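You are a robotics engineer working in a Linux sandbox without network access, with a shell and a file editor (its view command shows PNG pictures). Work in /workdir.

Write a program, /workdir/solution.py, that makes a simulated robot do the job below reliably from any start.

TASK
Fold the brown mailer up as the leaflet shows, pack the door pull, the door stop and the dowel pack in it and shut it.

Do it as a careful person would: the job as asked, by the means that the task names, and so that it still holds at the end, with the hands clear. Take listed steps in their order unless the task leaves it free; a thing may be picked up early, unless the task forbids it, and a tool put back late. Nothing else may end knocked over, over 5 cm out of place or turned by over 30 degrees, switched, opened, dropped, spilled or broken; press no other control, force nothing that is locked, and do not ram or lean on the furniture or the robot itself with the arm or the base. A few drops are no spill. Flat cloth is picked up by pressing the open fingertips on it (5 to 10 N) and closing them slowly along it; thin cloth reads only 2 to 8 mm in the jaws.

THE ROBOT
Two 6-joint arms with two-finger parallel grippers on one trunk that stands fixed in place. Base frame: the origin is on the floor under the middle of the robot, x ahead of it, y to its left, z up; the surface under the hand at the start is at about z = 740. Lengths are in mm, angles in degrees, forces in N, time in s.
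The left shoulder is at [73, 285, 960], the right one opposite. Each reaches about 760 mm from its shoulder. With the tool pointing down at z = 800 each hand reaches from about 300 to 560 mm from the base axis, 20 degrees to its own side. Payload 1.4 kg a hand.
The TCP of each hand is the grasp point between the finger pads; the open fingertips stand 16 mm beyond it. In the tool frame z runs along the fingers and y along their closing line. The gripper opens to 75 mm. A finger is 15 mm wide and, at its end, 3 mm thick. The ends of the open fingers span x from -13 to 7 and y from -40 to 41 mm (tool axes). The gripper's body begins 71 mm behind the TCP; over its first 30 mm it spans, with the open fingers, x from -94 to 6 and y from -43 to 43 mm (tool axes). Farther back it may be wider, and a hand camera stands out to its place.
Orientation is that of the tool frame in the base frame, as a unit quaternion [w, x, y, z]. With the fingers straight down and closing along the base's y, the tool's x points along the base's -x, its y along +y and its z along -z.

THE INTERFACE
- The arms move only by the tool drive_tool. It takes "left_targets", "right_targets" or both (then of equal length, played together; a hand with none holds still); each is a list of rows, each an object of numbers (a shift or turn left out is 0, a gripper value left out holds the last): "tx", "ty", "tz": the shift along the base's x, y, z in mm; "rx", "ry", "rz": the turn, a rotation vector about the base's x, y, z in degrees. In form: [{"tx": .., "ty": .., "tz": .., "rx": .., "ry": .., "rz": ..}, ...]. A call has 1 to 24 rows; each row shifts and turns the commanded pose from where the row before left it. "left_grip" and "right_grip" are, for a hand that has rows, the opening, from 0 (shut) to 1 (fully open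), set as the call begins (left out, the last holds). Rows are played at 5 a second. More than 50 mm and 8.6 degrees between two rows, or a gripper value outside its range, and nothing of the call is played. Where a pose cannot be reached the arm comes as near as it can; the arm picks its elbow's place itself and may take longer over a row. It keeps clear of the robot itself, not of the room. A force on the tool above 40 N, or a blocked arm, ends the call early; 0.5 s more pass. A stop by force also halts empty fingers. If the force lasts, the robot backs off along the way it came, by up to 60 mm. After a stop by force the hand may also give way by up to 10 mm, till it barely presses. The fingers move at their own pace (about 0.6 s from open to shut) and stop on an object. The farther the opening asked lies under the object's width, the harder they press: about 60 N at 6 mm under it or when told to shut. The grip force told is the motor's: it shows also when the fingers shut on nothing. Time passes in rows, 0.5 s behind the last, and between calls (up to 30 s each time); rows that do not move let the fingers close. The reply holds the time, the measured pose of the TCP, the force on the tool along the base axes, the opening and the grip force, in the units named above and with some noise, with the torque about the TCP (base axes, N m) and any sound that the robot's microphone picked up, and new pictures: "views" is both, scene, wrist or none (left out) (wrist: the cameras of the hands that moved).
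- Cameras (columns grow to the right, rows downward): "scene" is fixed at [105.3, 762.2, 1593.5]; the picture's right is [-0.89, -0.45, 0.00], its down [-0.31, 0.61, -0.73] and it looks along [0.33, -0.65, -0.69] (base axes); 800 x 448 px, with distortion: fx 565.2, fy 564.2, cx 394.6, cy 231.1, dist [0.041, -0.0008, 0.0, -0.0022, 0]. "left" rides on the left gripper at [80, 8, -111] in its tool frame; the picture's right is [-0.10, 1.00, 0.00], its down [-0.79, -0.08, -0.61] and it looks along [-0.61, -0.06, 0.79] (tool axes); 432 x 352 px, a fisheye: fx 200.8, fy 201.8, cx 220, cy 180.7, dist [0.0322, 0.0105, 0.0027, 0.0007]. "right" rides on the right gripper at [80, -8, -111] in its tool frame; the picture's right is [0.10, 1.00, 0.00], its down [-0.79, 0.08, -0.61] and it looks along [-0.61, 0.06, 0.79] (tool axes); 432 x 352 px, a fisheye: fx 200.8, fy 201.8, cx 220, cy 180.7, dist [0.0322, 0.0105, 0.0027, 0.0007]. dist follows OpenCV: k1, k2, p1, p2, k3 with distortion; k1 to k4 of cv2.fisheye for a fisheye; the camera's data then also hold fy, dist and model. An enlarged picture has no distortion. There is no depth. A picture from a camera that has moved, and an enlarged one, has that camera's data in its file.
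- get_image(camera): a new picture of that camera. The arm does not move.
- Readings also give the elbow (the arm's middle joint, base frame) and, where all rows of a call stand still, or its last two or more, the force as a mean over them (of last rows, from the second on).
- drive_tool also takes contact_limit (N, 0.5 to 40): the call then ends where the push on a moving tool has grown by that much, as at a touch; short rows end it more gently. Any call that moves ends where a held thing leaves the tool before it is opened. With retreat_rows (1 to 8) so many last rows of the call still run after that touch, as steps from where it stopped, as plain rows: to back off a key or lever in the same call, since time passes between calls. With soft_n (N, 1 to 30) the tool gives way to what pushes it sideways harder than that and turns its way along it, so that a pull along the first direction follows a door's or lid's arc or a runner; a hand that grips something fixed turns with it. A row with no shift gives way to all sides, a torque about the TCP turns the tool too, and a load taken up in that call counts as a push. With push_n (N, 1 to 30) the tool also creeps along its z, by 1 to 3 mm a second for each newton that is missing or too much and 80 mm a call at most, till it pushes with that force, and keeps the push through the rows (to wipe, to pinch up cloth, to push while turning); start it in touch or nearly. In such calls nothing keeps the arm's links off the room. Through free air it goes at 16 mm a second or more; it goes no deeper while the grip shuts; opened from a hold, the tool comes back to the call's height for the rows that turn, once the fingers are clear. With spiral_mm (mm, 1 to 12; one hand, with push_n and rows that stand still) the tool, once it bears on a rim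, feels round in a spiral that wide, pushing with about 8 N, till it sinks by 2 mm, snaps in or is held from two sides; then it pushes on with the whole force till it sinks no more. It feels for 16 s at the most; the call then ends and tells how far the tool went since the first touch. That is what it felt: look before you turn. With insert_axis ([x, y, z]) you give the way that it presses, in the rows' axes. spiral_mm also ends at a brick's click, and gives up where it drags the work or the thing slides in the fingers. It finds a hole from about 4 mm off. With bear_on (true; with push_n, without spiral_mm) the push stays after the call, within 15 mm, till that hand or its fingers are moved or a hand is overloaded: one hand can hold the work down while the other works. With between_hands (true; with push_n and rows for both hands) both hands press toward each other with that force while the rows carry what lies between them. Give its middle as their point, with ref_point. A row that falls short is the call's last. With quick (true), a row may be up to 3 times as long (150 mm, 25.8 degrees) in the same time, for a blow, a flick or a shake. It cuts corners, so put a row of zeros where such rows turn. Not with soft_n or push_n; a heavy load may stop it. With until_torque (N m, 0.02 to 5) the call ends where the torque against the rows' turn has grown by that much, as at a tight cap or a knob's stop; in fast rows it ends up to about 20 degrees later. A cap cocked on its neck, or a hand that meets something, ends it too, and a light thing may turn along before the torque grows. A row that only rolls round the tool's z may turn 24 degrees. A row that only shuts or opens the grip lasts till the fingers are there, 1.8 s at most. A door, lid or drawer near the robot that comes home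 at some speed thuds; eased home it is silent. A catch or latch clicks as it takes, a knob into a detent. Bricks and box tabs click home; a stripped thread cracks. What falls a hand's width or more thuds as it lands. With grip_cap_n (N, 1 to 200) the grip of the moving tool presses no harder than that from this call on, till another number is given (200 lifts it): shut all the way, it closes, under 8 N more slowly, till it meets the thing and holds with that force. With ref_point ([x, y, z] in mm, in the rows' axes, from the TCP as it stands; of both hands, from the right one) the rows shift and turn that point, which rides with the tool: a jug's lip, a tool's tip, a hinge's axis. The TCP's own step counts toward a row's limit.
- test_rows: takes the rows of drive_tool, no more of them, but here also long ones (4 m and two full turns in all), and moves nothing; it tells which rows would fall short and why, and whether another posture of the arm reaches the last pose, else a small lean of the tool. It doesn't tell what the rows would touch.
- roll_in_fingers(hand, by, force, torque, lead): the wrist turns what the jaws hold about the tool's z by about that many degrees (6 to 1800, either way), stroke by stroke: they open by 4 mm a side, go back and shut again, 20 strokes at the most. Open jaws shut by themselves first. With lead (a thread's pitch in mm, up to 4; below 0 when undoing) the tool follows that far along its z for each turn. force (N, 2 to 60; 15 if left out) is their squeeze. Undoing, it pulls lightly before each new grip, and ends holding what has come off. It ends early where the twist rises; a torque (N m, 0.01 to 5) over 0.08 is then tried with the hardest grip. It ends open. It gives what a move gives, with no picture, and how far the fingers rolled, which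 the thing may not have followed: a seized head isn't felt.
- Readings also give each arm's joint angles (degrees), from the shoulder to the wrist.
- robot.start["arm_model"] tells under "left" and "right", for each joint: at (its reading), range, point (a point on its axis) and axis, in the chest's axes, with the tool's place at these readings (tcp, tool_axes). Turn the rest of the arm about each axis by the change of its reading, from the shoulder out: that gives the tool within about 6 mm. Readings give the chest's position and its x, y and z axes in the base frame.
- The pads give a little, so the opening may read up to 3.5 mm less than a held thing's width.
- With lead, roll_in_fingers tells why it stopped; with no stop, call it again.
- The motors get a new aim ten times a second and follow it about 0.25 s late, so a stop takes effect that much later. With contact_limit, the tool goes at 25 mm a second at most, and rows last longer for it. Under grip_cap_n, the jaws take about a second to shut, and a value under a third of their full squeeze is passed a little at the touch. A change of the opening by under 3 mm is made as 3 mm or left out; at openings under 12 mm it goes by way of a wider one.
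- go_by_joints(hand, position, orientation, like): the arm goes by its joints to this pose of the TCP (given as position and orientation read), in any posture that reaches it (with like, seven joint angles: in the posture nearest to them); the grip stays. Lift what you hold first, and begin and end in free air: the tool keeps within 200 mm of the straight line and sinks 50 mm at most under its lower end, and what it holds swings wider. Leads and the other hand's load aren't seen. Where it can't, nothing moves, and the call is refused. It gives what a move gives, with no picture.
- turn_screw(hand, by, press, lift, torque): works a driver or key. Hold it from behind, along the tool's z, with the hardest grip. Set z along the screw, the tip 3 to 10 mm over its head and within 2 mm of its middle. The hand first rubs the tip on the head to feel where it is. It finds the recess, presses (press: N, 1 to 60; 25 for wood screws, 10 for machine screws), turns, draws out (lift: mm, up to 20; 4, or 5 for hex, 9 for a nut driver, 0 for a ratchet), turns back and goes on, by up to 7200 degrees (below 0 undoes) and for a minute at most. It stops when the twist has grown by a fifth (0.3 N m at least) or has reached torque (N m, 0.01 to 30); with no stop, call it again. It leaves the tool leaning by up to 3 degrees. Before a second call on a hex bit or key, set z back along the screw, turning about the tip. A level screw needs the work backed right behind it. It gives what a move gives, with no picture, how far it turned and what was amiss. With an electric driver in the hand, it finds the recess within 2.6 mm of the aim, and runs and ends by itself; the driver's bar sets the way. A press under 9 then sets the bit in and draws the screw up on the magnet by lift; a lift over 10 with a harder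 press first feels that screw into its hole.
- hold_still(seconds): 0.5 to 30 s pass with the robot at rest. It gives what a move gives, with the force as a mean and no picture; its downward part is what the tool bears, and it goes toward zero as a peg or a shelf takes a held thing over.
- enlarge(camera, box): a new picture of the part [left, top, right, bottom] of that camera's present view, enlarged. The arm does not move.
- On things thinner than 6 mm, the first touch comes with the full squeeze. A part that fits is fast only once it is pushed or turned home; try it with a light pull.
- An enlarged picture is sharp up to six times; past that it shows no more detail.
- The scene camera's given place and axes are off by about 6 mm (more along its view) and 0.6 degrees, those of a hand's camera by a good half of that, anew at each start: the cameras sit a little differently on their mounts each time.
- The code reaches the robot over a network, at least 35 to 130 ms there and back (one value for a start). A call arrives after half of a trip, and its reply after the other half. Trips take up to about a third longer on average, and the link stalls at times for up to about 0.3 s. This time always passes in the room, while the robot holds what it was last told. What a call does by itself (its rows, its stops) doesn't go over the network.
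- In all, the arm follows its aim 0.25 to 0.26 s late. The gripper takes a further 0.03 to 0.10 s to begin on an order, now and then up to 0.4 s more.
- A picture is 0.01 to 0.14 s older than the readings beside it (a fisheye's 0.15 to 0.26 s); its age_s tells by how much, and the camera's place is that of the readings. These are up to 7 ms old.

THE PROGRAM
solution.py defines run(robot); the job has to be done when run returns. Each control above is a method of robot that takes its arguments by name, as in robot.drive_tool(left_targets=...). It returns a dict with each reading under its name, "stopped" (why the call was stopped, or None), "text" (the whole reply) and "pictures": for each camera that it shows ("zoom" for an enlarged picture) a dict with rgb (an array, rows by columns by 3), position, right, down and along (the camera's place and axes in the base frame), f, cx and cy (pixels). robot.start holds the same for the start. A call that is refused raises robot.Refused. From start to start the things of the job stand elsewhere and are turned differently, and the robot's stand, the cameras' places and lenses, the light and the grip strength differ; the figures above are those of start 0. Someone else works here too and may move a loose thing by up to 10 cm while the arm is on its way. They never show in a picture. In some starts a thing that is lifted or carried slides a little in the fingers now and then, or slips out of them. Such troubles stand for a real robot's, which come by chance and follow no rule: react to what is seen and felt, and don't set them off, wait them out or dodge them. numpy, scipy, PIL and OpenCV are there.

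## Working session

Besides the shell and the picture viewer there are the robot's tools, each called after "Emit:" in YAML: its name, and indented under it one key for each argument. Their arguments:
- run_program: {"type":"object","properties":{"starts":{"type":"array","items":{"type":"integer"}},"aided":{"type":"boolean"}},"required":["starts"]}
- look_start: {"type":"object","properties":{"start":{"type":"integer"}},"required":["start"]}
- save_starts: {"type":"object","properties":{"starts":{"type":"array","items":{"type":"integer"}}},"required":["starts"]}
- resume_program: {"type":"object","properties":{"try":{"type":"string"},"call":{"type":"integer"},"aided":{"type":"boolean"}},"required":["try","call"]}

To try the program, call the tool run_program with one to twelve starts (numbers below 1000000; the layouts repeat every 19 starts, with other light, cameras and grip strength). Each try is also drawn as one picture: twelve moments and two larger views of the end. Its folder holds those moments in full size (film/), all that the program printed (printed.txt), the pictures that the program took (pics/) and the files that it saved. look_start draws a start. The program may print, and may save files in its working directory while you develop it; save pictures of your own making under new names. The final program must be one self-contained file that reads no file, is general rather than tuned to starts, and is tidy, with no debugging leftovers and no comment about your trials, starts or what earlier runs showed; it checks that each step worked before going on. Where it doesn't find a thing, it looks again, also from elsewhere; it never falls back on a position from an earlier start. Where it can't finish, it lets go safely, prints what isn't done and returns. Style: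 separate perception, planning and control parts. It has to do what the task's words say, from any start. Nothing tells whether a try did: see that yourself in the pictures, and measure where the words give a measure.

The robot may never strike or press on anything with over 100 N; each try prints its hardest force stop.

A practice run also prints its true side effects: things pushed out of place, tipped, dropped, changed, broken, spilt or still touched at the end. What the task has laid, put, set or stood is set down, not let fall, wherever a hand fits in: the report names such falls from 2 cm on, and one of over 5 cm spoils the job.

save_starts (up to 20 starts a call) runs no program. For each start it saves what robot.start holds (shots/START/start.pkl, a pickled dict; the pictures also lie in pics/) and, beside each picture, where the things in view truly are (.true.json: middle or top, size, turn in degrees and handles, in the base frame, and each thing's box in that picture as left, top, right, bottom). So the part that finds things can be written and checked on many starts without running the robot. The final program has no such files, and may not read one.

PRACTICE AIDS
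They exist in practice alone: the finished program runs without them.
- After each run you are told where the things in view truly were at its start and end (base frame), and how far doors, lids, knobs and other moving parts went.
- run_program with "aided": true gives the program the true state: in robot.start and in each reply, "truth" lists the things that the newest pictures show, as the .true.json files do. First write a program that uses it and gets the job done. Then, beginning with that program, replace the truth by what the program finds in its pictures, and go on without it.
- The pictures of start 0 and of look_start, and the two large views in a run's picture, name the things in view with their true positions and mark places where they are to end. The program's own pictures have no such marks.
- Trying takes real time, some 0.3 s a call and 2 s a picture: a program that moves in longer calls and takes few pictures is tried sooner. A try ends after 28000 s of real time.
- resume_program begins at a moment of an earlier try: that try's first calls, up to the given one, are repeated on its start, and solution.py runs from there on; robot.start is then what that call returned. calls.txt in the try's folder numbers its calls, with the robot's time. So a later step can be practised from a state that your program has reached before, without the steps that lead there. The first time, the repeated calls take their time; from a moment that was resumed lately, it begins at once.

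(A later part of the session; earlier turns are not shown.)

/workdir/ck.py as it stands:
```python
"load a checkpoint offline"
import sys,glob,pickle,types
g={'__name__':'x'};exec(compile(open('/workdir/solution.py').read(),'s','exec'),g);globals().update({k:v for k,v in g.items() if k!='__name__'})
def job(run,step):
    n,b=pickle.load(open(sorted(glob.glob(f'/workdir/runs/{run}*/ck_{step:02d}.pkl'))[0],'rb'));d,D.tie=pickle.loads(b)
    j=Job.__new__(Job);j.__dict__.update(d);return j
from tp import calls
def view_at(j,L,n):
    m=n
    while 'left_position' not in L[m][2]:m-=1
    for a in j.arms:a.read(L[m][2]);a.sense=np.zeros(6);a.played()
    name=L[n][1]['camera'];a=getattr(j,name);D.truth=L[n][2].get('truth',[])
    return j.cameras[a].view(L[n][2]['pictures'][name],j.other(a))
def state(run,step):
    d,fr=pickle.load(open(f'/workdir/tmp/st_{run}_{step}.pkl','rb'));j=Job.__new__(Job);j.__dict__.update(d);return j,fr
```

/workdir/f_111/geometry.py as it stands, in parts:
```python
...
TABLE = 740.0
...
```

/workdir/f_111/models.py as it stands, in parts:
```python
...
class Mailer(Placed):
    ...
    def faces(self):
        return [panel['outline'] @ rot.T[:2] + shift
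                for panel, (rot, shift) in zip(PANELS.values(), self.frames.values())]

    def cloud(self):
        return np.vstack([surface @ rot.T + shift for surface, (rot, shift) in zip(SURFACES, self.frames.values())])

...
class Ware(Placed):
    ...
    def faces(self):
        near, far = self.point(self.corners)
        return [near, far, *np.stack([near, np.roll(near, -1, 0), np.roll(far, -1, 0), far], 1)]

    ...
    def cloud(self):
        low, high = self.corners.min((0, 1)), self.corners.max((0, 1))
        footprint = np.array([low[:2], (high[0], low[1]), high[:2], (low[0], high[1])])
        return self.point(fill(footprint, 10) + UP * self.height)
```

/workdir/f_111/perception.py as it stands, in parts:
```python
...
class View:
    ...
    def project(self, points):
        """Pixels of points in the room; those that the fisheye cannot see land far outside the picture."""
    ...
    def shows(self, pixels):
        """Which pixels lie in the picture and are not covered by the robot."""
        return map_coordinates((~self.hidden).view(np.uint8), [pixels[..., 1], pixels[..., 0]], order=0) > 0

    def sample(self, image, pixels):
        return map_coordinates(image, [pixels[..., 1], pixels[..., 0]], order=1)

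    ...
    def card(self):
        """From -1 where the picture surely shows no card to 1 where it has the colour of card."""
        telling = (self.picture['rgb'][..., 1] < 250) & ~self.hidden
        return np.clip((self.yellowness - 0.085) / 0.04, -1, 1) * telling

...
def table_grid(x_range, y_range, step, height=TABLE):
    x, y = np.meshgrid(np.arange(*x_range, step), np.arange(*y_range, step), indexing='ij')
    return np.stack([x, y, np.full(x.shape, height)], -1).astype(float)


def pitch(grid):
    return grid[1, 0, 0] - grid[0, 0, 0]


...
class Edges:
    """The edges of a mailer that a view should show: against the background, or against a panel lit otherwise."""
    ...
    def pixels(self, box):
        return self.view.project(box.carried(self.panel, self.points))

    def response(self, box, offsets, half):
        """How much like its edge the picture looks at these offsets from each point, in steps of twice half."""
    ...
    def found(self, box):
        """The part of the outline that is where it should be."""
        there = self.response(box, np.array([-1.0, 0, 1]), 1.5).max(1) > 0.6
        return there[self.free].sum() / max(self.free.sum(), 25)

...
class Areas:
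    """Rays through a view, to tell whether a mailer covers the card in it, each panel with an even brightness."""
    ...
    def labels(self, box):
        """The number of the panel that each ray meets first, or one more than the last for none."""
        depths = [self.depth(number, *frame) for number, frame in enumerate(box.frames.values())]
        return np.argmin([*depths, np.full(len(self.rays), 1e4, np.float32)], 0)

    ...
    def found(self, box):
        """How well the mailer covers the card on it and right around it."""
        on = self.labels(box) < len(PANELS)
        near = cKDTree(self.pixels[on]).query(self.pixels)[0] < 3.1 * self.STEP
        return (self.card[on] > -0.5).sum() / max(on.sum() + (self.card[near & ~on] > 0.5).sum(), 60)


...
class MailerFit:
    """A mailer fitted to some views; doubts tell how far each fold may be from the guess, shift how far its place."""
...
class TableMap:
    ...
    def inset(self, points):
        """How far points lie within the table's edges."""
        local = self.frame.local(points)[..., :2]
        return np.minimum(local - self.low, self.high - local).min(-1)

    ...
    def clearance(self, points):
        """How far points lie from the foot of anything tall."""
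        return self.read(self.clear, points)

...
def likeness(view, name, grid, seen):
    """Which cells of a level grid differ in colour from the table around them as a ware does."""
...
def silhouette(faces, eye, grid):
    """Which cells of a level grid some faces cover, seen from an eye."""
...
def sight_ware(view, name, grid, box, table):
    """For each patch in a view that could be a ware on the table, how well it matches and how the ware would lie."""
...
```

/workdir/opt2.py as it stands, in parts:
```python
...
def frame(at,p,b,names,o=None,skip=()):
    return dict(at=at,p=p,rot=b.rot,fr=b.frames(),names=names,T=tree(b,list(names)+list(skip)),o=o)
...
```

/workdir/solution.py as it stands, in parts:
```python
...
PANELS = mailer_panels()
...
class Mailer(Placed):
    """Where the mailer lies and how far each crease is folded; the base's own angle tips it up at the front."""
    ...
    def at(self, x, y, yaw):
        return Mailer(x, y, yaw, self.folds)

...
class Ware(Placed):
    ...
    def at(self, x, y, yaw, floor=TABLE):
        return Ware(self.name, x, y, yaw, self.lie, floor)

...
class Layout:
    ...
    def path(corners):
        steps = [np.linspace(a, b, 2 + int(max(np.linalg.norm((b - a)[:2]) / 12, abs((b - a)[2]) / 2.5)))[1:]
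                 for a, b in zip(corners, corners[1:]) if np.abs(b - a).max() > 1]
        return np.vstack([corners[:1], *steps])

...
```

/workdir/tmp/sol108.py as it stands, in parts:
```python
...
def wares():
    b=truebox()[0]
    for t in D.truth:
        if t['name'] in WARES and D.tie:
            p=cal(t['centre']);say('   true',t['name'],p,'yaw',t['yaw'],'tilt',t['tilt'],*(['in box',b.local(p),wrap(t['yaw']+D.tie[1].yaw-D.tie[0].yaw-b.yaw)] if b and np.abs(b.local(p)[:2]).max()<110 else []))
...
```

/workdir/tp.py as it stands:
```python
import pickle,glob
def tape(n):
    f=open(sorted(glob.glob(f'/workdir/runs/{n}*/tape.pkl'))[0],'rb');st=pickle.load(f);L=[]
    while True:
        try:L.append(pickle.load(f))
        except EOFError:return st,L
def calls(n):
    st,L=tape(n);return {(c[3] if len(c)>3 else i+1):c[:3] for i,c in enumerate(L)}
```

```bash
cd /workdir && cp solution.py tmp/sol111.py && cat > tmp/t_q.py <<'EOF'
import sys
sys.path.insert(0,'/workdir')
import ck
from ck import *
import cv2
run='111_start39';L=calls(run);j=job(run,19)
out=[]
for n,box in ((465,Mailer(527,13,-86.9,{**j.box.folds,'lid':39,'left wing':90,'right wing':88})),(481,Mailer(527,12,-86.9,{**j.box.folds,'lid':19,'left wing':81,'right wing':80}))):
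    v=view_at(j,L,n)
    if n==465: box=box.at(522,15,-86)
    else: box=box.at(525,15,-88)
    f=MailerFit(box,[v],{'lid':10},12)
    e,a=Edges(f.box,f.views[-1]),Areas(f.box,f.views[-1])
    print(n,f.box.x,f.box.y,f.box.yaw,f.box.folds['lid'],'edges',e.found(f.box),e.free.sum(),'areas',a.found(f.box),v.table)
    on=a.labels(f.box)<len(PANELS);near=cKDTree(a.pixels[on]).query(a.pixels)[0]<15.5
    print('  on',on.sum(),'oncard',(a.card[on]>-0.5).sum(),'near card',(a.card[near&~on]>0.5).sum())
    im=cv2.cvtColor(np.uint8(127+127*v.card),cv2.COLOR_GRAY2BGR);im=cv2.resize(im,None,fx=2,fy=2)
    there=e.response(f.box,np.array([-1.0,0,1]),1.5).max(1)>0.6
    for p,fr,t in zip(e.pixels(f.box),e.free,there): cv2.circle(im,tuple(int(x) for x in 2*p),2,(255,128,0) if not fr else (0,255,0) if t else (0,0,255),-1)
    out.append(im)
cv2.imwrite('/workdir/tmp/m.png',np.hstack(out))
EOF
python3 tmp/t_q.py; sed -n '/^class HandCamera/,/^def table_grid/p' f/perception.py
```

```text
465 526.7587049153082 16.011526948851007 -87.20755717640915 12.123011834787988 edges 0.37628865979381443 194 areas 0.8020735155513666 [0.1 0.  0.1]
  on 961 oncard 851 near card 100
481 522.4871092094044 13.458568321653466 -87.1586291828868 21.855783181154205 edges 0.6708860759493671 79 areas 0.9770354906054279 [0.1 0.  0.1]
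  on 1406 oncard 1404 near card 31
class HandCamera:
    """The camera on one hand, with what has been learnt about its mount and its colours."""

    def __init__(self, arm, start):
        self.arm = arm
        place, rot = self.stated(start['pictures'][arm.name])
        tcp, tool = arm.stated.pose(arm.reading)
        self.nominal = (place - tcp) @ tool, tool.T @ rot
        self.mount = np.zeros(6)
        self.table = np.zeros(3, np.float32)

    @staticmethod
    def stated(picture):
        return np.array(picture['position'], float), np.column_stack([picture[k] for k in ('right', 'down', 'along')])

    def pose(self, tcp, rot, mount):
        return tcp + rot @ (self.nominal[0] + mount[:3]), rot @ from_rotvec(mount[3:]) @ self.nominal[1]

    def view(self, picture, other):
        """The picture with the camera's true place; the joint readings follow from the place that it states."""
        arm = self.arm
        place, rot = self.stated(picture)
        rot = rot @ self.nominal[1].T
        arm.reading = arm.stated.solve(place - rot @ self.nominal[0], rot, arm.reading, steps=6)[0]
        tcp, rot = arm.chain.pose(arm.q)
        view = View(picture, *self.pose(tcp, rot, self.mount), None, self.table)
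        hidden = np.zeros(picture['rgb'].shape[:2], np.uint8)
        for solid in gripper_solids(arm.gap):
            pixels = view.project(tcp + solid @ rot.T)
            cv2.fillConvexPoly(hidden, cv2.convexHull(pixels[pixels[:, 0] > -999].astype(np.int32)), 1)
        centres, radii = other.spheres(other.q)
        sizes = picture['f'] * radii / np.linalg.norm(centres - view.place, axis=1)
        for pixel, size in zip(view.project(centres).astype(int).tolist(), sizes):
            cv2.circle(hidden, pixel, int(1.15 * size), 1, -1)
        rows, columns = np.indices(hidden.shape)
        hidden[np.hypot(columns - picture['cx'], rows - picture['cy']) > 1.12 * picture['f']] = 1
        view.hidden = cv2.dilate(hidden, np.ones((11, 11), np.uint8)) > 0
        return view

    def learn_table(self, views, blank):
        """Take the table's colour from just outside the rim of the flat blank."""
        ring, colours = blank.point((RIM_POINT + 25 * RIM_OUT)[BLANK_RIM]), []
        for view in views:
            pixels = view.project(ring[panel_at(blank.local(ring)) < 0])
            columns, rows = pixels[view.shows(pixels)].astype(int).T
            colours.append(view.logs[rows, columns] - view.logs[rows, columns, 1:2])
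        self.table = np.median(np.vstack(colours), 0)


def table_grid(x_range, y_range, step, height=TABLE):
```

View /workdir/tmp/m.png

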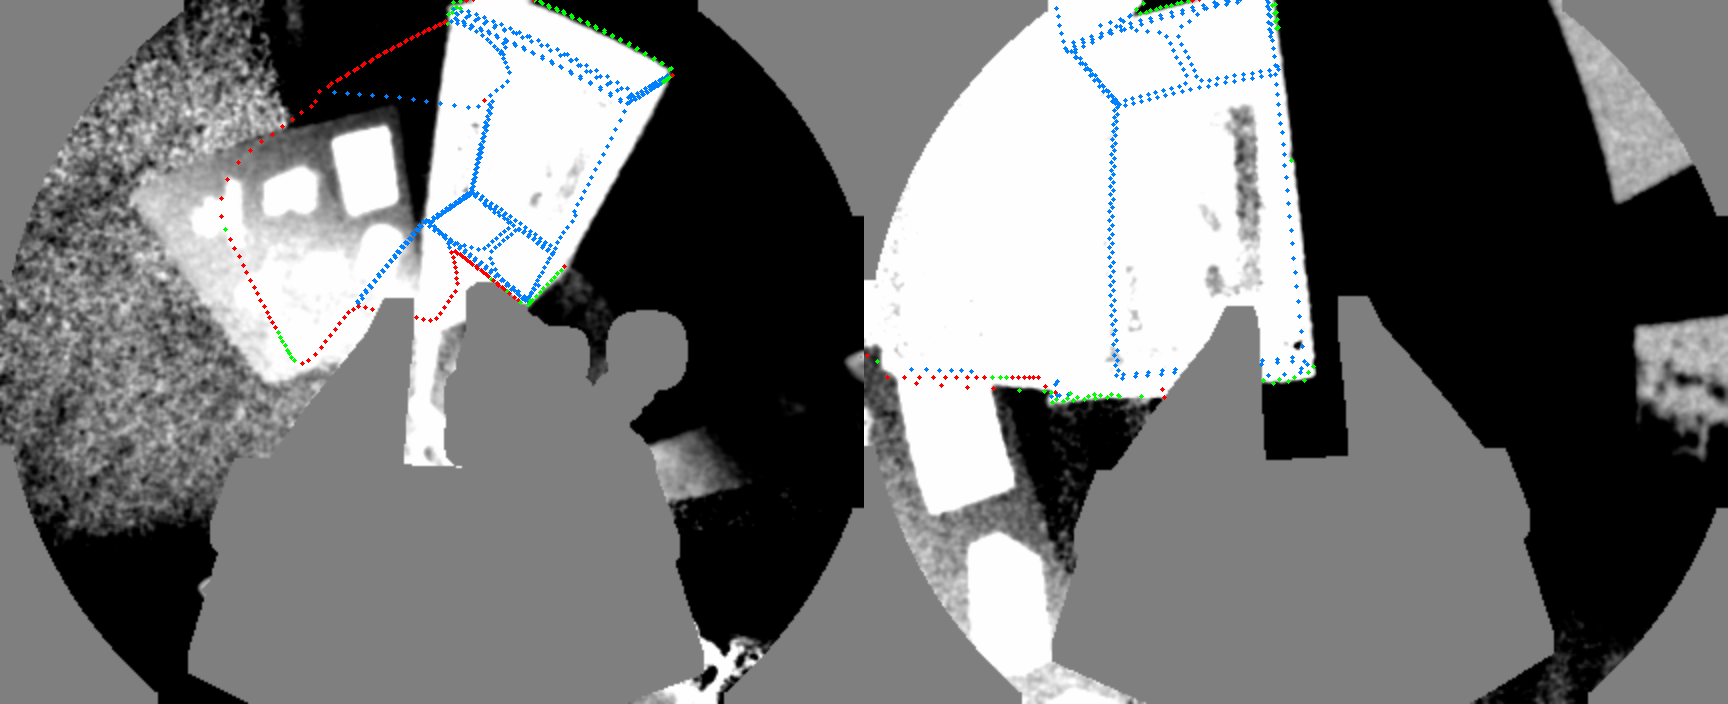

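```bash
cd /workdir && awk -F'[][]' '$2>=395 && $2<=520' runs/111_start57/dbg.txt | grep -v "true d" | cut -c1-200 | head -60; sed -n '/def travel/,/def settle/p' f/control.py | head -60; grep -n "spots\|SPOT" runs/111_start57/dbg.txt | head -3 | cut -c1-400
```

```text
[402] see Ro/25 q 0.98 459 24 -93 d [-1.   3.9] -0.0 lid=-10(-6) Rfe=89(90) Rbe=90(90) Ro=83(90) Rt=78(69) Ri=109(110)
[413] SETBACK the tabs did not click ['fold_side:2742', 'click_side:2835']
[413]  l tip [-436.2 -231.6  223.1] err [-1.6  0.6  3.1] [0.4 0.5 0.3] gap 40.6
[413]  r tip [102.   15.  132.2] err [-2.   0.   2.2] [0.9 0.3 0.5] gap 0.0
[414]  TRUE 455 23 -93.0 tilt 0 back=89 front=91 Lt=91 lid=-6 Rbe=90 Rfe=90 Ri=109 Ro=90 Rt=69
[419] see lid/11 tuck/1 Ro/23 Rt/15 Ri/11 Rw/23 Lw/2 q 0.95 459 23 -93 d [0.5 4. ] -0.1 lid=-10(-6) Rfe=89(90) Rbe=90(90) Ro=80(90) Rt=73(69) Ri=106(109)
[422] SOUND heard: click, click
[427] see Ro/26 q 0.93 463 33 -91 d [0.5 4.4] -0.0 lid=-9(-7) Rfe=89(90) Rbe=90(90) Ro=79(90) Rt=73(80) Ri=106(99)
[433] == 16 pack the door pull  t=1039 cpu=69
[435] see q 0.99 462 34 -91 d [0.3 3.8] -0.1 lid=-10(-7)
[438] ware door pull 490 456 170 lie 0 d [1.9 3.5] 0.3
[438] transfer left door pull cost 0 end 1 tilt 18 lean 0 put 0 to 441 34 89
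[440] hover:
[440] ware door pull 488 456 170 lie 0 d [-0.1  3. ] 0.1
[458] see q 0.99 460 34 -91 d [0.2 3.1] 0.2 lid=-10(-7)
[458] ware door pull 442 36 88 lie 0 d [-1.6  5. ] -1.0
[458]   inside: u -67.1 63.6 v -36.5 0.4
[459]  TRUE 457 34 -91.0 tilt 0 back=89 front=89 Li=88 Lt=91 lid=-7 Rbe=90 Ri=92 Ro=90 Rt=88
[459] == 17 pack the door stop  t=1095 cpu=73
[461] ware door stop 406 -469 -91 lie 0 d [-1.3  1. ] -0.2
[461] transfer right door stop cost 4 end 1 tilt 18 lean 0 put 6 to 476 56 -105
[463] hover:
[463] ware door stop 404 -469 -92 lie 0 d [-1.6  3.5] -0.9
[478] see q 0.96 461 34 -91 d [0.1 3.9] 0.3 lid=-11(-7)
[478] ware door stop 475 58 -104 lie 0 d [ 6.3 -7.2] -1.0
[478]   inside: u -81.1 26.6 v -13.6 41.0
[479]  TRUE 457 34 -91.0 tilt 0 back=89 front=89 Lt=91 lid=-7 Rbe=90 Ri=92 Ro=90 Rt=88
[479] == 18 pack the dowel pack  t=1142 cpu=77
[481] ware dowel pack 312 -479 115 lie 0 d [ 0.1 -4.1] -0.1
[481] transfer right dowel pack cost 4 end 1 tilt 18 lean 0 put 12 to 492 -11 -91
[483] hover:
[483] ware dowel pack 311 -480 113 lie 0 d [ 0.  -5.4] -1.6
[500] see q 0.97 462 34 -90 d [0.4 4.6] -0.4 lid=-11(-7)
[500] ware dowel pack 492 -8 88 lie 0 d [-1.9  5.5] 178.0
[500]   inside: u 1.2 82.5 v 6.6 53.9
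[501]  TRUE 457 34 -90.0 tilt 0 back=89 front=89 Lt=91 lid=-7 Rbe=90 Ri=92 Ro=90 Rt=88
[501] == 19 shut the lid  t=1190 cpu=80
[505] see lid/92 q 0.92 462 33 -91 d [1.1 4.4] -0.7 lid=-8(-7)
[507] SETBACK the left arm cannot reach there ['close_box:2845', 'fold_wings:2872', 'approach:2181', 'travel:1321']
[507]  l tip [-158.    35.8  185.2] err [ 0.5 -4.2 -3.2] [-1.5  0.  -0. ] gap 21.1
[507]  r tip [158.8 107.2 185.5] err [-6.4 30.8  4.6] [ 8.4  0.8 -0. ] gap 33.0
[508]  TRUE 457 34 -90.0 tilt 0 Li=88 Lo=90 Lt=91 lid=-7 Rbe=90 Ri=92 Ro=90 Rt=88
[517] see lid/92 tuck/1 Rw/5 Lw/43 q 0.90 461 33 -91 d [1.  3.8] -0.8 lid=-8(-7)
[519] SETBACK the left arm cannot reach there ['close_box:2845', 'fold_wings:2872', 'approach:2181', 'travel:1321']
[519]  l tip [-156.8   35.8  188.1] err [ 0.8 -2.9 -0.6] [-1.1  0.1  0.2] gap 21.1
[519]  r tip [157.  115.5 187.1] err [-8.2 38.7  6.1] [10.2  1.1 -0.1] gap 33.0
[520]  TRUE 457 34 -90.0 tilt 0 Li=88 Lo=90 Lt=91 lid=-7 Rbe=90 Ri=92 Ro=90 Rt=88
    def travel(self, arm, place, rot):
        """Queue a move through free air, by the shortest of some ways that keeps clear of everything."""
        goal, miss = arm.posture(place, rot)
        require(miss < 15, f'the {arm.name} arm cannot reach there')
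        things, other = cKDTree(self.obstacles()), self.other(arm)
        beside, start = other.spheres(other.wanted), arm.planned()[0]
        at_start, at_goal = (arm.room(q, things, beside) for q in (arm.wanted, goal))

        def raised(q, height, back):
            p, r = arm.pose(q)
            return arm.solve(p + height * UP - back * r[:, 2], r, q)[0]

        def ways():
            yield []
            home = arm.posture(*arm.home)[0]
            outs, ins = ([raised(q, *escape) for escape in ESCAPES] for q in (arm.wanted, goal))
            yield from sorted(([a, *via, b] for via in ([], [home], [raised(home, 130, 0)]) for a in outs for b in ins),
                              key=lambda way: np.abs(np.diff([arm.wanted, *way, goal], axis=0)).max(1).sum())
            for bound in (2, 6, 11):
                if least > bound + 2.9:
                    yield from explored(arm.wanted, goal, lambda q: arm.allows(q) and lack(q) < bound)

        def lack(q):
            here = arm.pose(q)[0]
            need = min(30, at_start + 0.2 * np.linalg.norm(here - start), at_goal + 0.2 * np.linalg.norm(here - place))
            return (need - arm.room(q, things, beside)) * 20 / max(need, 12)

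        least, best = 14, None
        for way in ways():
            route, worst = arm.route([*way, goal]), 0
            for q in route[np.argsort(np.arange(len(route)) % 4, kind='stable')]:
                worst = max(worst, lack(q))
                if worst >= least:
                    break
            else:
                least, best = worst, route
            if least < 3:
                break
        require(best is not None, f'the {arm.name} arm finds no free way')
        arm.trim = np.zeros(6)
        for q in best:
            arm.step(q, NO_FORCE)

    def settle(self, arm, tolerance=1.5):
4:[70] spots walls(400,-40,-130) handover(522,15,-86) tuck(577,-186,-64) insert(562,-182,-60) Lbe(420,0,-69) Lside(440,-20,-92) Rbe(420,0,-111) Rside(455,20,-94) table [ 173.5 -644.3] [872.3 653.2] {'door pull': (478, 159), 'door stop': (407, -470), 'dowel pack': (523, -309)}
```

```bash
cd /workdir && sed -n '/def in_the_way/,/def slide_blank/p' f/job.py; sed -n '/^def ware_grip/,$p' f/planning.py; awk -F'[][]' '$2>=464 && $2<=505' runs/111_start59/dbg.txt | cut -c1-200 | head -40
```

```text
    def in_the_way(self, ware):
        return cKDTree(self.ground()[:, :2]).query(ware.cloud()[:, :2])[0].min() < 18

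    def clear_away(self, name):
        if name not in self.wares or self.in_the_way(self.wares[name]):
            ware = self.within_reach(name)
            if self.in_the_way(ware):
                self.park(ware)

    def within_reach(self, name):
        """Find a ware, and draw it nearer with a fingertip if it lies too far off to be gripped well."""
        ware = self.locate(name)
        arm, others = self.nearer(ware), self.obstacles(but=name)
        far = np.linalg.norm(ware.origin - arm.base) > 520 and not ware.packed
        shift = far and Transfer(arm, ware, [(0, ware)], cKDTree(others)).taking > 8 and drawn_in(ware, arm, others)
        if not isinstance(shift, np.ndarray):
            return ware
        self.drag(arm, ware, shift, leaning(heading(ware.origin - arm.base), 40))
        return self.locate(name)

    def drag(self, arm, ware, shift, rot):
        """Draw a ware along with the fingertips on its top."""
        place = ware.summit() + 6 * np.linalg.norm(rot[:2, 2]) * UP
        arm.use()
        arm.open(8 if ware.packed else 15)
        self.travel(arm, place + (90 if ware.packed else 40) * UP, rot)
        self.settle(arm)
        self.press_on(arm, place, 4)
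        arm.line(place + shift, force=2.2 * unit(shift) - 4 * UP, speed=60)
        self.go(still=1)
        arm.relax(2)
        arm.shift((90 if ware.packed else 60) * UP)
        self.go()
        self.wares[ware.name] = ware.at(*(ware.origin + shift)[:2], ware.yaw, ware.origin[2])

    def park(self, ware):
        arm, others = self.nearer(ware), self.obstacles(but=ware.name)
        goals = parked(ware, arm, self.ground(), others, self.table)
        self.transfer(arm, ware, Transfer(arm, ware, goals, cKDTree(others)))

    def pack(self, name):
        self.let_go_of_wall()
        self.inspect(self.right)
        self.bring_back('right side', 50)
        ware = self.within_reach(name)
        if not ware.packed:
            way = self.way_in(ware)
            if way.cost >= 45:
                self.park(ware)
                ware = self.within_reach(name)
                way = self.way_in(ware)
            self.transfer(self.nearer(ware), ware, way)
            ware = self.wares[name] = self.look_inside(name) or self.look_about(name) or way.goal
            require(ware.packed, f'the {name} does not lie in the box')
        shift, arm = off_flaps(ware, self.box), self.nearer(ware)
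        if shift.any():
            self.rest(self.other(arm))
            places = ware.summit(), ware.summit() + shift
            self.drag(arm, ware, shift, reaching_in(arm, places, cKDTree(self.box.cloud())))
            self.expect()
        del self.wares[name]
        if name == 'door stop':
            self.stop_side = np.sign(self.box.local(ware.summit())[0])

    def way_in(self, ware):
        goals = [(0, goal) for goal in packed(ware, self.box, self.stop_side)]
        things = cKDTree(self.obstacles(but=ware.name))
        return Transfer(self.nearer(ware), ware, goals, things, (0, 6, -6, 12, -12, 17, -17, 22, -22))

    def transfer(self, arm, ware, way):
        """Take a ware and set it down; if it cannot be brought to its goal, put it back."""
        require(way.cost < 150, f'the {ware.name} cannot be reached')
        ware = self.take(arm, ware, way)
        try:
            self.set_down(arm, way.goal, way, way.put_lean)
        except Setback:
            self.wares[ware.name] = ware
            arm.cancel()
            if self.holds(arm, ware):
                self.put_back(arm, ware, way)
            raise
        finally:
            arm.cargo = arm.cargo[:0]

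    def put_back(self, arm, ware, way):
        """Return a ware to where it lay, or else lower it till it rests on whatever is below."""
        try:
            self.back_away(arm)
            self.set_down(arm, ware, way, way.lean)
        except Setback:
            arm.cancel()
            if self.holds(arm, ware):
                arm.shift((TABLE + 10 - arm.planned()[0][2]) * UP, speed=30)
                self.go(still=2)

    def take(self, arm, ware, way):
        """Look at a ware once more from right above, grip it and lift it; gives where it lay."""
        gap = opening(ware, way.lean)
        place, rot = ware_grip(ware, way.end, way.tilt, way.lean, gap)
        arm.open(gap)
        self.travel(arm, place + 50 * UP, rot)
        self.go(still=3)
        seen = next(iter(self.candidates([self.shoot(arm)], ware.name, ware)), ware)
        self.wares[ware.name], spin = seen, wrap(seen.yaw - ware.yaw, 180)
        require(np.linalg.norm(seen.origin - ware.origin) < 22 and abs(spin) < 15, f'the {ware.name} has been moved')
        ware = ware.at(seen.x, seen.y, ware.yaw + spin)
        place, rot = ware_grip(ware, way.end, way.tilt, way.lean, gap)
        arm.line(place + 25 * UP, rot, speed=60)
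        self.settle(arm)
        arm.line(place, speed=30)
        self.go(still=1)
        arm.open(0)
        self.go(still=8, grip_cap_n=ware.squeeze)
        require(self.holds(arm, ware), f'the fingers missed the {ware.name}')
        arm.line(place + 15 * UP, speed=40)
        arm.line(place + 40 * UP, speed=70)
        self.go(still=2)
        require(self.holds(arm, ware), f'the {ware.name} slipped out of the fingers')
        del self.wares[ware.name]
        place, rot = ware_grip(ware, way.end, way.tilt)
        points = (ware.cloud()[::3] - 8 * UP - place) @ rot + arm.point
        arm.cargo = np.c_[points, np.full(len(points), 8)]
        return ware

    @staticmethod
    def holds(arm, ware):
        return abs(arm.gap - ware.width) < 0.25 * ware.width + 4

    def set_down(self, arm, ware, way, lean):
        place, rot = ware_release(ware, way.end, way.tilt, lean)
        back = unit(UP - 0.25 * rot[:, 2] * [1, 1, 0])
        above = place + back * (100 if ware.packed else 35)
        self.travel(arm, above, rot)
        self.settle(arm)
        arm.line(place + 22 * back, speed=70)
        arm.line(place - UP, speed=25)
        arm.line(force=-2 * UP, rows=2)
        self.go(still=1)
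        require(self.holds(arm, ware), f'the {ware.name} slipped out of the fingers')
        require(arm.pose()[0][2] < place[2] + 22, f'the {ware.name} does not go down')
        self.wares[ware.name] = ware
        arm.relax(2)
        arm.open(min(JAW, arm.gap + 8))
        self.go(still=4)
        arm.cargo = arm.cargo[:0]
        arm.line(place + 25 * back, speed=50)
        arm.line(above + 15 * UP, speed=90)
        self.go()

    def slide_blank(self, tolerance=24):
def ware_grip(ware, end, tilt, lean=0, gap=0):
    """Fingers across a ware; the hand tilts toward one of its ends, which lifts the fingers' backs, and may lean."""
    along = end * slope(ware.yaw + ware.twist, 0)
    rot = turn(along, lean) @ axes(-UP * cos(tilt) - along * sin(tilt), along)
    height = 3.5 + 6.5 * sin(tilt) + gap / 2 * abs(sin(lean))
    return ware.point(ware.grip + height * UP) - along * (6 * sin(tilt) - 2), rot


def ware_release(ware, end, tilt, lean):
    """The grip on a ware that is rolled about its length, so that just its lowest edge is on the floor."""
    place, rot = ware_grip(ware, end, tilt)
    roll = turn(end * slope(ware.yaw + ware.twist, 0), lean)
    lowest = ((ware.point(ware.corners) - place) @ roll.T + place)[..., 2].min()
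    return place + (ware.origin[2] - lowest) * UP, roll @ rot


def opening(ware, lean):
    return min(JAW, ware.width + (30 if abs(lean) < 10 else 18))


def packed(ware, box, stop_side):
    """The ways in which a ware may lie in the box: the pull in front, behind it the stop and the pack end to end."""
    sides = (1, -1) if stop_side is None else (stop_side,)
    slots = {'door pull': [(0, -22, 0), (0, -22, 180)] if ware.lie % 2 else [(0, -31.5, 180)],
             'door stop': [(39 * side, 15, 90 + 111 * side) for side in sides],
             'dowel pack': [(-45 * side, 31, direction) for side in sides for direction in (0, 180)]}
    for u, v, direction in slots[ware.name]:
        yaw = box.yaw + direction - ware.twist
        yield ware.at(*(box.point((u, v, 0)) - turn(UP, yaw) @ ware.grip)[:2], yaw, TABLE + CARD)


def off_flaps(ware, box):
    """The shift that a packed ware needs to leave room along the walls for the wings and the tuck."""
    u, v, _ = box.local(ware.point(ware.corners)).reshape(-1, 3).T
    outmost = u[np.abs(u).argmax()]
    across = (85 * np.sign(outmost) - outmost) * (abs(outmost) > 94.5)
    return box.rot @ [across, (-38 - v.min()) * (v.min() < -47), 0]


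def reaching_in(arm, places, things):
    """Tool axes with which the fingertips get best at some places in the open box."""
    def strain(rot):
        return sum(5 * miss + lack(8, arm.margin(q)) + lack(15, arm.room(q, things, beyond=22, gap=8))
                   for q, miss in (arm.posture(place, rot) for place in places))

    return min((leaning(azimuth, 15, roll) for azimuth in range(-90, 91, 45) for roll in (0, 90, -90)), key=strain)


def parked(ware, arm, ground, others, table):
    """Ways in which a ware may lie handy for an arm and off the ground that the work needs, each with its cost."""
    ground, others, found = cKDTree(ground[:, :2]), cKDTree(others[:, :2]), []
    for radius, azimuth, askew in product(range(280, 461, 30), range(0, 80, 5), range(-150, 181, 30)):
        azimuth *= arm.side
        goal = ware.at(*(arm.base + radius * slope(azimuth, 0))[:2], azimuth + askew + 90 + 90 * arm.side)
        cloud = goal.cloud()[::2]
        off_ground = ground.query(cloud[:, :2])[0]
        cost = 4 * (lack(25, off_ground) + lack(40, others.query(cloud[:, :2])[0]) + lack(20, table.inset(cloud))
                    + lack(20, table.elbow_room(cloud)))
        cost += lack(60, off_ground) / 3 + np.linalg.norm(goal.origin - ware.origin) / 20
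        found.append((cost + 6 * (60 < abs(askew) < 120) + 12 * (abs(askew) >= 120 and ware.grip.any()), goal))
    return found


def drawn_in(ware, arm, others):
    """A shift along the table that brings a far ware within easy reach without meeting anything, or None."""
    others, cloud = cKDTree(others[:, :2]), ware.cloud()[:, :2]
    for reach, swerve in product((480, 520), (0, 15, -15, 30, -30)):
        way = slope(heading(arm.base - ware.origin) + swerve, 0)
        shift = way * (np.linalg.norm(ware.origin - arm.base) - reach) / cos(1.15 * swerve)
        if shift @ way > 15 and all(others.query(cloud + f * shift[:2])[0].min() > 12 for f in (0.3, 0.6, 1)):
            return shift
    return None


def least_of(options, known, further, bound):
    """The option whose known and further costs are least, if they are under a bound, and their sum."""
    best = None
    for option in sorted(options, key=known)[:40]:
        if known(option) >= bound:
            break
        total = known(option) + further(option)
        if total < bound:
            bound, best = total, option
    return bound, best


class Transfer:
    """The best way for an arm to take a ware and to set it down in one of some poses, each given with its cost."""

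    def __init__(self, arm, ware, goals, things, put_leans=(0,)):
        def strain(pose, gap):
            q, miss = arm.posture(*pose)
            return 5 * miss + 2 * lack(8, arm.margin(q)) + 2 * lack(2, arm.room(q, things, beyond=22, gap=gap))

        def inward(goal):
            """How far the fingers would point back toward the robot, which the wrist allows only a little."""
            return max(0, tilt * end * slope(goal.yaw + goal.twist, 0) @ unit(goal.origin - arm.base) - 10)

        self.cost = np.inf
        leans = (0, 7, -7) if ware.width > 30 else (0, 8, -8, 16, -16, 24, -24)
        for end, tilt in product((1, -1), (18, 10, 28, 38)):
            taking, lean = least_of(
                leans, lambda lean: abs(lean) / 2 + abs(tilt - 18) / 4,
                lambda lean: strain(ware_grip(ware, end, tilt, lean, opening(ware, lean)), opening(ware, lean)),
                self.cost)
            total, way = least_of(
                product([(cost + inward(goal), goal) for cost, goal in goals], put_leans),
                lambda way: taking + way[0][0] + abs(way[1]) / 3,
                lambda way: strain(ware_release(way[0][1], end, tilt, way[1]), ware.width + 6), self.cost)
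            if way is not None:
                (_, self.goal), self.put_lean = way
                self.cost, self.taking, self.end, self.tilt, self.lean = total, taking, end, tilt, lean
[464]  TRUE 430 21 -79.8 tilt 0 back=90 front=90 Li=90 Lo=90 Lt=89 Ri=89 Ro=90 Rt=90
[464]    true door pull [410.8  20.8 751. ] yaw 100.0 tilt 0 in box [ -3.3 -18.7  11. ] -180.0
[464]    true door stop [ 213.  -377.9  748. ] yaw -53.0 tilt 0
[464] == 17 pack the door stop  t=1106 cpu=83
[464] ware not seen
[466] see q 0.97 431 20 -80 d [1.1 1. ] 0.1 
[468] see q 0.99 431 21 -80 d [0.3 1.2] -0.0 
[468] ware not seen
[493] ware door stop 102 -541 -75 lie 0 d [-128.9  149.3] -22.3
[493] transfer right door stop cost 58 end -1 tilt 10 lean -8 put 0 to 221 -529 -85
[496] hover:
[496] ware not seen
[500] STOP None ["right hand out of reach, approached as far as the arm can: row 3 (row 3: the arm would meet the robot's body; short by 5.0 mm and 0.0 degrees)"]
[501] STOP None ["right hand out of reach, approached as far as the arm can: row 1 (row 1: the arm would meet the robot's body; short by 5.0 mm and 0.0 degrees)"]
[502] STOP None ["right hand out of reach, approached as far as the arm can: row 1 (row 1: the arm would meet the robot's body; short by 5.0 mm and 0.0 degrees)"]
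[504] SETBACK the fingers missed the door stop ['pack:2344', 'park:2334', 'new:3080', 'transfer:2368', 'take:2409']
[504]  l tip [-474.1 -102.3  215.7] err [ 0.1 -3.4 -4.2] [-1.  -0.2  0.1] gap 21.1
[504]  r tip [ 474.9 -428.3   20.2] err [-3.1  1.  12. ] [0.2 0.6 0.2] gap 0.0
[505]  TRUE 430 21 -79.8 tilt 0 Lo=90 Lt=89
[505]    true door pull [410.8  20.8 751. ] yaw 100.0 tilt 0 in box [ -3.3 -18.7  11. ] -180.0
[505]    true door stop [ 213.  -377.9  748. ] yaw -53.0 tilt 0
[505]    true dowel pack [ 478.4 -490.   748. ] yaw 155.0 tilt 0
```

```bash
cd /workdir && grep -n "ware\|spots\|==" runs/111_start59/dbg.txt | cut -c1-330 | head -24; sed -n '/def locate/,/def expect/p' f/bench.py; sed -n '/^def match_ware/,$p' f/perception.py; sed -n '/def survey/,/def locate/p' f/bench.py | head -50
```

```text
1:[0] == 0 find the mailer  t=0 cpu=0
3:[48] == 1 look over the table  t=96 cpu=4
4:[70] spots walls(385,-85,-130) handover(522,0,-86) tuck(577,-186,-70) insert(562,-197,-60) Lbe(420,0,-57) Lside(440,-20,-92) Rbe(405,0,-105) Rside(440,20,-82) table [ 114.  -705.7] [820.5 602. ] {'door pull': (465, 332), 'door stop': (213, -373), 'dowel pack': (565, -384)}
5:[70] == 2 move the door pull out of the way  t=147 cpu=22
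6:[72] ware door pull 465 332 106 lie 0 d [-0.9  4.8] -0.2
9:[75] ware door pull 479 422 105 lie 0 d [-0.5  4.3] -0.8
17:[81] ware door pull 480 422 106 lie 0 d [-1.2  5. ] -0.2
20:[83] ware door pull 479 423 106 lie 0 d [-1.7  4. ] -0.1
21:[93] == 3 move the door stop out of the way  t=221 cpu=27
22:[96] ware door stop 97 -537 91 lie 1 d [ 156.7 -119. ] 143.8
23:[96] == 4 move the dowel pack out of the way  t=227 cpu=27
24:[98] ware dowel pack 566 -382 79 lie 0 d [5.  2.4] 179.7
27:[100] ware dowel pack 564 -380 78 lie 0 d [2.9 0. ] 179.1
32:[111] == 5 slide the mailer into reach  t=262 cpu=29
42:[190] == 6 lift the front wall  t=423 cpu=37
45:[211] == 7 lift the back wall  t=479 cpu=38
48:[232] == 8 fold the back wall up  t=534 cpu=40
52:[254] == 9 fold the front wall up  t=596 cpu=47
55:[267] == 10 fold the right back ear in  t=645 cpu=51
59:[288] == 11 fold the right front ear in  t=708 cpu=56
63:[306] == 12 fold the left back ear in  t=755 cpu=61
68:[335] == 13 fold the left front ear in  t=833 cpu=67
72:[350] == 14 roll the left side wall over and click it home  t=875 cpu=70
87:[401] == 15 roll the right side wall over and click it home  t=962 cpu=73
    def locate(self, name):
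        """Look for a ware where it last lay, and else in the box and all over the table."""
        last = self.wares.get(name)
        found = last and not last.packed and self.close_look(last)
        if not found:
            self.wares.pop(name, None)
            found = self.locked and self.look_inside(name) or self.look_about(name)
        require(found, f'the {name} is not to be found')
        self.wares[name] = found
        return found

    def expect(self, folds=None, doubt=0, shift=12):
def match_ware(ware, eye, grid, patch, seen):
    """Shift and turn a ware till its silhouette lies like a patch of a grid; also gives how well they agree."""
    middle, length = moments(grid[patch])
    for _ in range(4):
        shape = silhouette(ware.faces(), eye, grid) & seen
        if shape.sum() < 30:
            return 0, ware
        centre, axis = moments(grid[shape])
        ware = ware.at(*(ware.origin + middle - centre)[:2], ware.yaw + wrap(length - axis, 180), ware.origin[2])
    shape = silhouette(ware.faces(), eye, grid) & seen
    return (shape & patch).sum() / (shape | patch).sum(), ware


def patches(view, name, grid, seen):
    """The patches of a level grid that have about the colour and the size of a ware."""
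    alike = likeness(view, name, grid, seen).view(np.uint8)
    parts = label(cv2.morphologyEx(alike, cv2.MORPH_CLOSE, np.ones((3, 3), np.uint8)))[0]
    areas = np.bincount(parts.ravel()) * pitch(grid) ** 2
    return [binary_fill_holes(parts == i) & seen for i in range(1, len(areas)) if 600 < areas[i] < 12000]


def sight_ware(view, name, grid, box, table):
    """For each patch in a view that could be a ware on the table, how well it matches and how the ware would lie."""
    off_card = distance_transform_edt(~silhouette(box.faces(), view.place, grid)) * pitch(grid)
    seen = view.shows(view.project(grid)) & (off_card > 6) & (table.clearance(grid) > 6) & (table.inset(grid) > -30)
    sightings = []
    for patch in patches(view, name, grid, seen) if seen.any() else []:
        (middle, length), matches = moments(grid[patch]), []
        for lie, end in product(WARES[name]['lies'], (0, 180)):
            score, ware = match_ware(Ware(name, *middle[:2], length + end, lie), view.place, grid, patch, seen)
            shape = silhouette(ware.faces(), view.place, grid)
            visible = min(1, 1.2 * (shape & seen).sum() / max(shape.sum(), 1))
            matches.append((score * visible * (0.96 if lie else 1), ware))
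        sightings.append(max(matches, key=lambda match: match[0]))
    return [sighting for sighting in sightings if sighting[0] > 0.62]


def find_wares(views, name, box, table, near=None):
    """The ways in which a ware may lie on the table, first those on which most views agree."""
    if near is None:
        grid = table_grid((120, 830), (-750, 750), 3, TABLE + 8)
    else:
        grid = table_grid((near.x - 190, near.x + 190), (near.y - 190, near.y + 190), 1.25, TABLE + 8)
    sightings = [(score, ware) for view in views for score, ware in sight_ware(view, name, grid, box, table)
                 if table.clearance(ware.cloud()).min() > 12]

    def worth(sighting):
        score, ware = sighting
        return score + sum(s - 0.6 for s, other in sightings if np.linalg.norm(other.origin - ware.origin) < 30)

    found = []
    for _, ware in sorted(sightings, key=worth, reverse=True):
        if all(np.linalg.norm(other.origin - ware.origin) > 60 for other in found):
            found.append(ware)
    return found


def find_packed(view, name, box):
    """How a ware lies in the open box, or None: where its shape stands out most from the card around it."""
    grid = table_grid((box.x - 130, box.x + 130), (box.y - 130, box.y + 130), 2, TABLE + CARD + 12)
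    pixels, first_hit = view.project(grid), box.cast(view.place, grid.reshape(-1, 3))[0].reshape(grid.shape[:2])
    seen = view.shows(pixels) & (first_hit > np.linalg.norm(grid - view.place, axis=-1))
    seen &= (np.abs(box.local(grid)[..., :2]) < (99, 62)).all(-1)
    if not seen.any():
        return None
    contrast = np.stack([view.sample(image, pixels) for image in (view.redness, view.brightness)], -1)
    contrast -= np.median(contrast[seen], 0)
    mark = np.array(WARES[name]['on_card'])
    by_light = bool(mark[1])
    signal = np.clip(contrast @ mark / (mark @ mark), -0.3, 1.3) * ~(by_light & (np.abs(contrast[..., 0]) > 0.09))

    def summed(image, shape):
        return cv2.filter2D((image * seen).astype(np.float32), -1, shape.astype(np.float32), borderType=0)

    best, middle = (0.4, None), grid[len(grid) // 2, len(grid) // 2]
    for lie, yaw in product(WARES[name]['lies'], range(0, 360, 4)):
        ware = Ware(name, *middle[:2], yaw, lie, TABLE + CARD)
        shape = silhouette(ware.top() if by_light else ware.faces(), view.place, grid)
        ring = (distance_transform_edt(~shape) < 3.5) & ~shape
        score = (summed(signal, shape) / np.maximum(summed(1, shape), 0.8 * shape.sum())
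                 - summed(signal, ring) / np.maximum(summed(1, ring), 0.4 * ring.sum())) * (0.95 if lie % 2 else 1)
        if score.max() > best[0]:
            best = score.max(), ware.at(*grid.reshape(-1, 3)[score.argmax(), :2], yaw, TABLE + CARD)
    return best[1]
    def survey(self, arms):
        views = []
        for arm in arms:
            views += [self.shoot_from(arm, *pose) for pose in survey_poses(arm)]
            views.append(self.shoot_from(arm, *arm.home))
        return views

    def candidates(self, views, name, near=None):
        """Where a ware seems to lie within reach, off the other wares."""
        others = [ware for other, ware in self.wares.items() if other != name]
        return [ware for ware in find_wares(views, name, self.box, self.table, near)
                if np.linalg.norm(ware.origin - self.nearer(ware).base) < REACH
                and all(np.linalg.norm(ware.origin - other.origin) > 20 for other in others)]

    def nearer(self, ware):
        return self.left if ware.y > 0 else self.right

    def close_look(self, ware):
        """A ware as it is seen from close by, at or near a place, or None."""
        arm = self.nearer(ware)
        self.rest(self.other(arm))
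        arm.open(JAW)
        for view in self.views_of(arm, ware.origin, 270, 2):
            for found in self.candidates([view], ware.name, ware):
                return found
        return None

    def look_inside(self, name):
        """A ware as it is seen in the open box, or None."""
        self.expect()
        self.rest(self.left)
        for view in self.views_of(self.right, self.box.origin, 360, 2):
            found = self.absorb(view) and find_packed(view, name, self.box)
            if found:
                return found
        return None

    def look_about(self, name):
        """A ware as it is seen somewhere on the table, or None."""
        self.rest(*self.arms)
        guesses = self.candidates(self.survey(self.arms), name)
        return next(filter(None, map(self.close_look, guesses[:3])), None)

    def locate(self, name):
```

```bash
cd /workdir && cat > tmp/t_w.py <<'EOF'
import sys
sys.path.insert(0,'/workdir')
import ck
from ck import *
import cv2
run='111_start59';L=calls(run);j=job(run,3)
ns=[n for n in range(93,97) if L[n][0]=='get_image']
print(ns,[n for n in range(464,497) if L[n][0]=='get_image'])
w=j.wares['door stop'];print(w.x,w.y,w.yaw,j.table.low,j.table.high,j.table.frame.yaw)
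out=[]
for n in ns:
    v=view_at(j,L,n)
    grid=table_grid((w.x-190,w.x+190),(w.y-190,w.y+190),1.25,TABLE+8)
    off=distance_transform_edt(~silhouette(j.box.faces(),v.place,grid))*pitch(grid)
    px=v.project(grid)
    seen=v.shows(px)&(off>6)&(j.table.clearance(grid)>6)&(j.table.inset(grid)>-30)
    print(n,v.place.round(),[(round(s,2),round(x.x),round(x.y)) for s,x in sight_ware(v,'door stop',grid,j.box,j.table)],j.table.clearance(w.cloud()).min())
    top=np.stack([v.sample(v.picture['rgb'][...,c],px) for c in (2,1,0)],-1).astype(np.uint8)
    lk=likeness(v,'door stop',grid,seen)
    m=np.dstack([seen*90,seen*90+lk*160,seen*90]).astype(np.uint8)
    out.append(np.hstack([cv2.resize(v.picture['rgb'][...,::-1],(373,top.shape[0])),top,m]))
cv2.imwrite('/workdir/tmp/m.png',cv2.resize(np.vstack(out),None,fx=1.5,fy=1.5))
EOF
python3 tmp/t_w.py
```

```text
[96] [464, 466, 468, 472, 474, 476, 478, 480, 483, 485, 487, 489, 491, 493, 496]
212.53360558696554 -372.65191777795155 309.10925752195806 [ 114.  -705.7] [820.5 602. ] -0.5
96 [ 115. -388.  989.] [(np.float64(0.79), 98, -535), (np.float64(0.66), 211, -384)] 591.8702862872883
```

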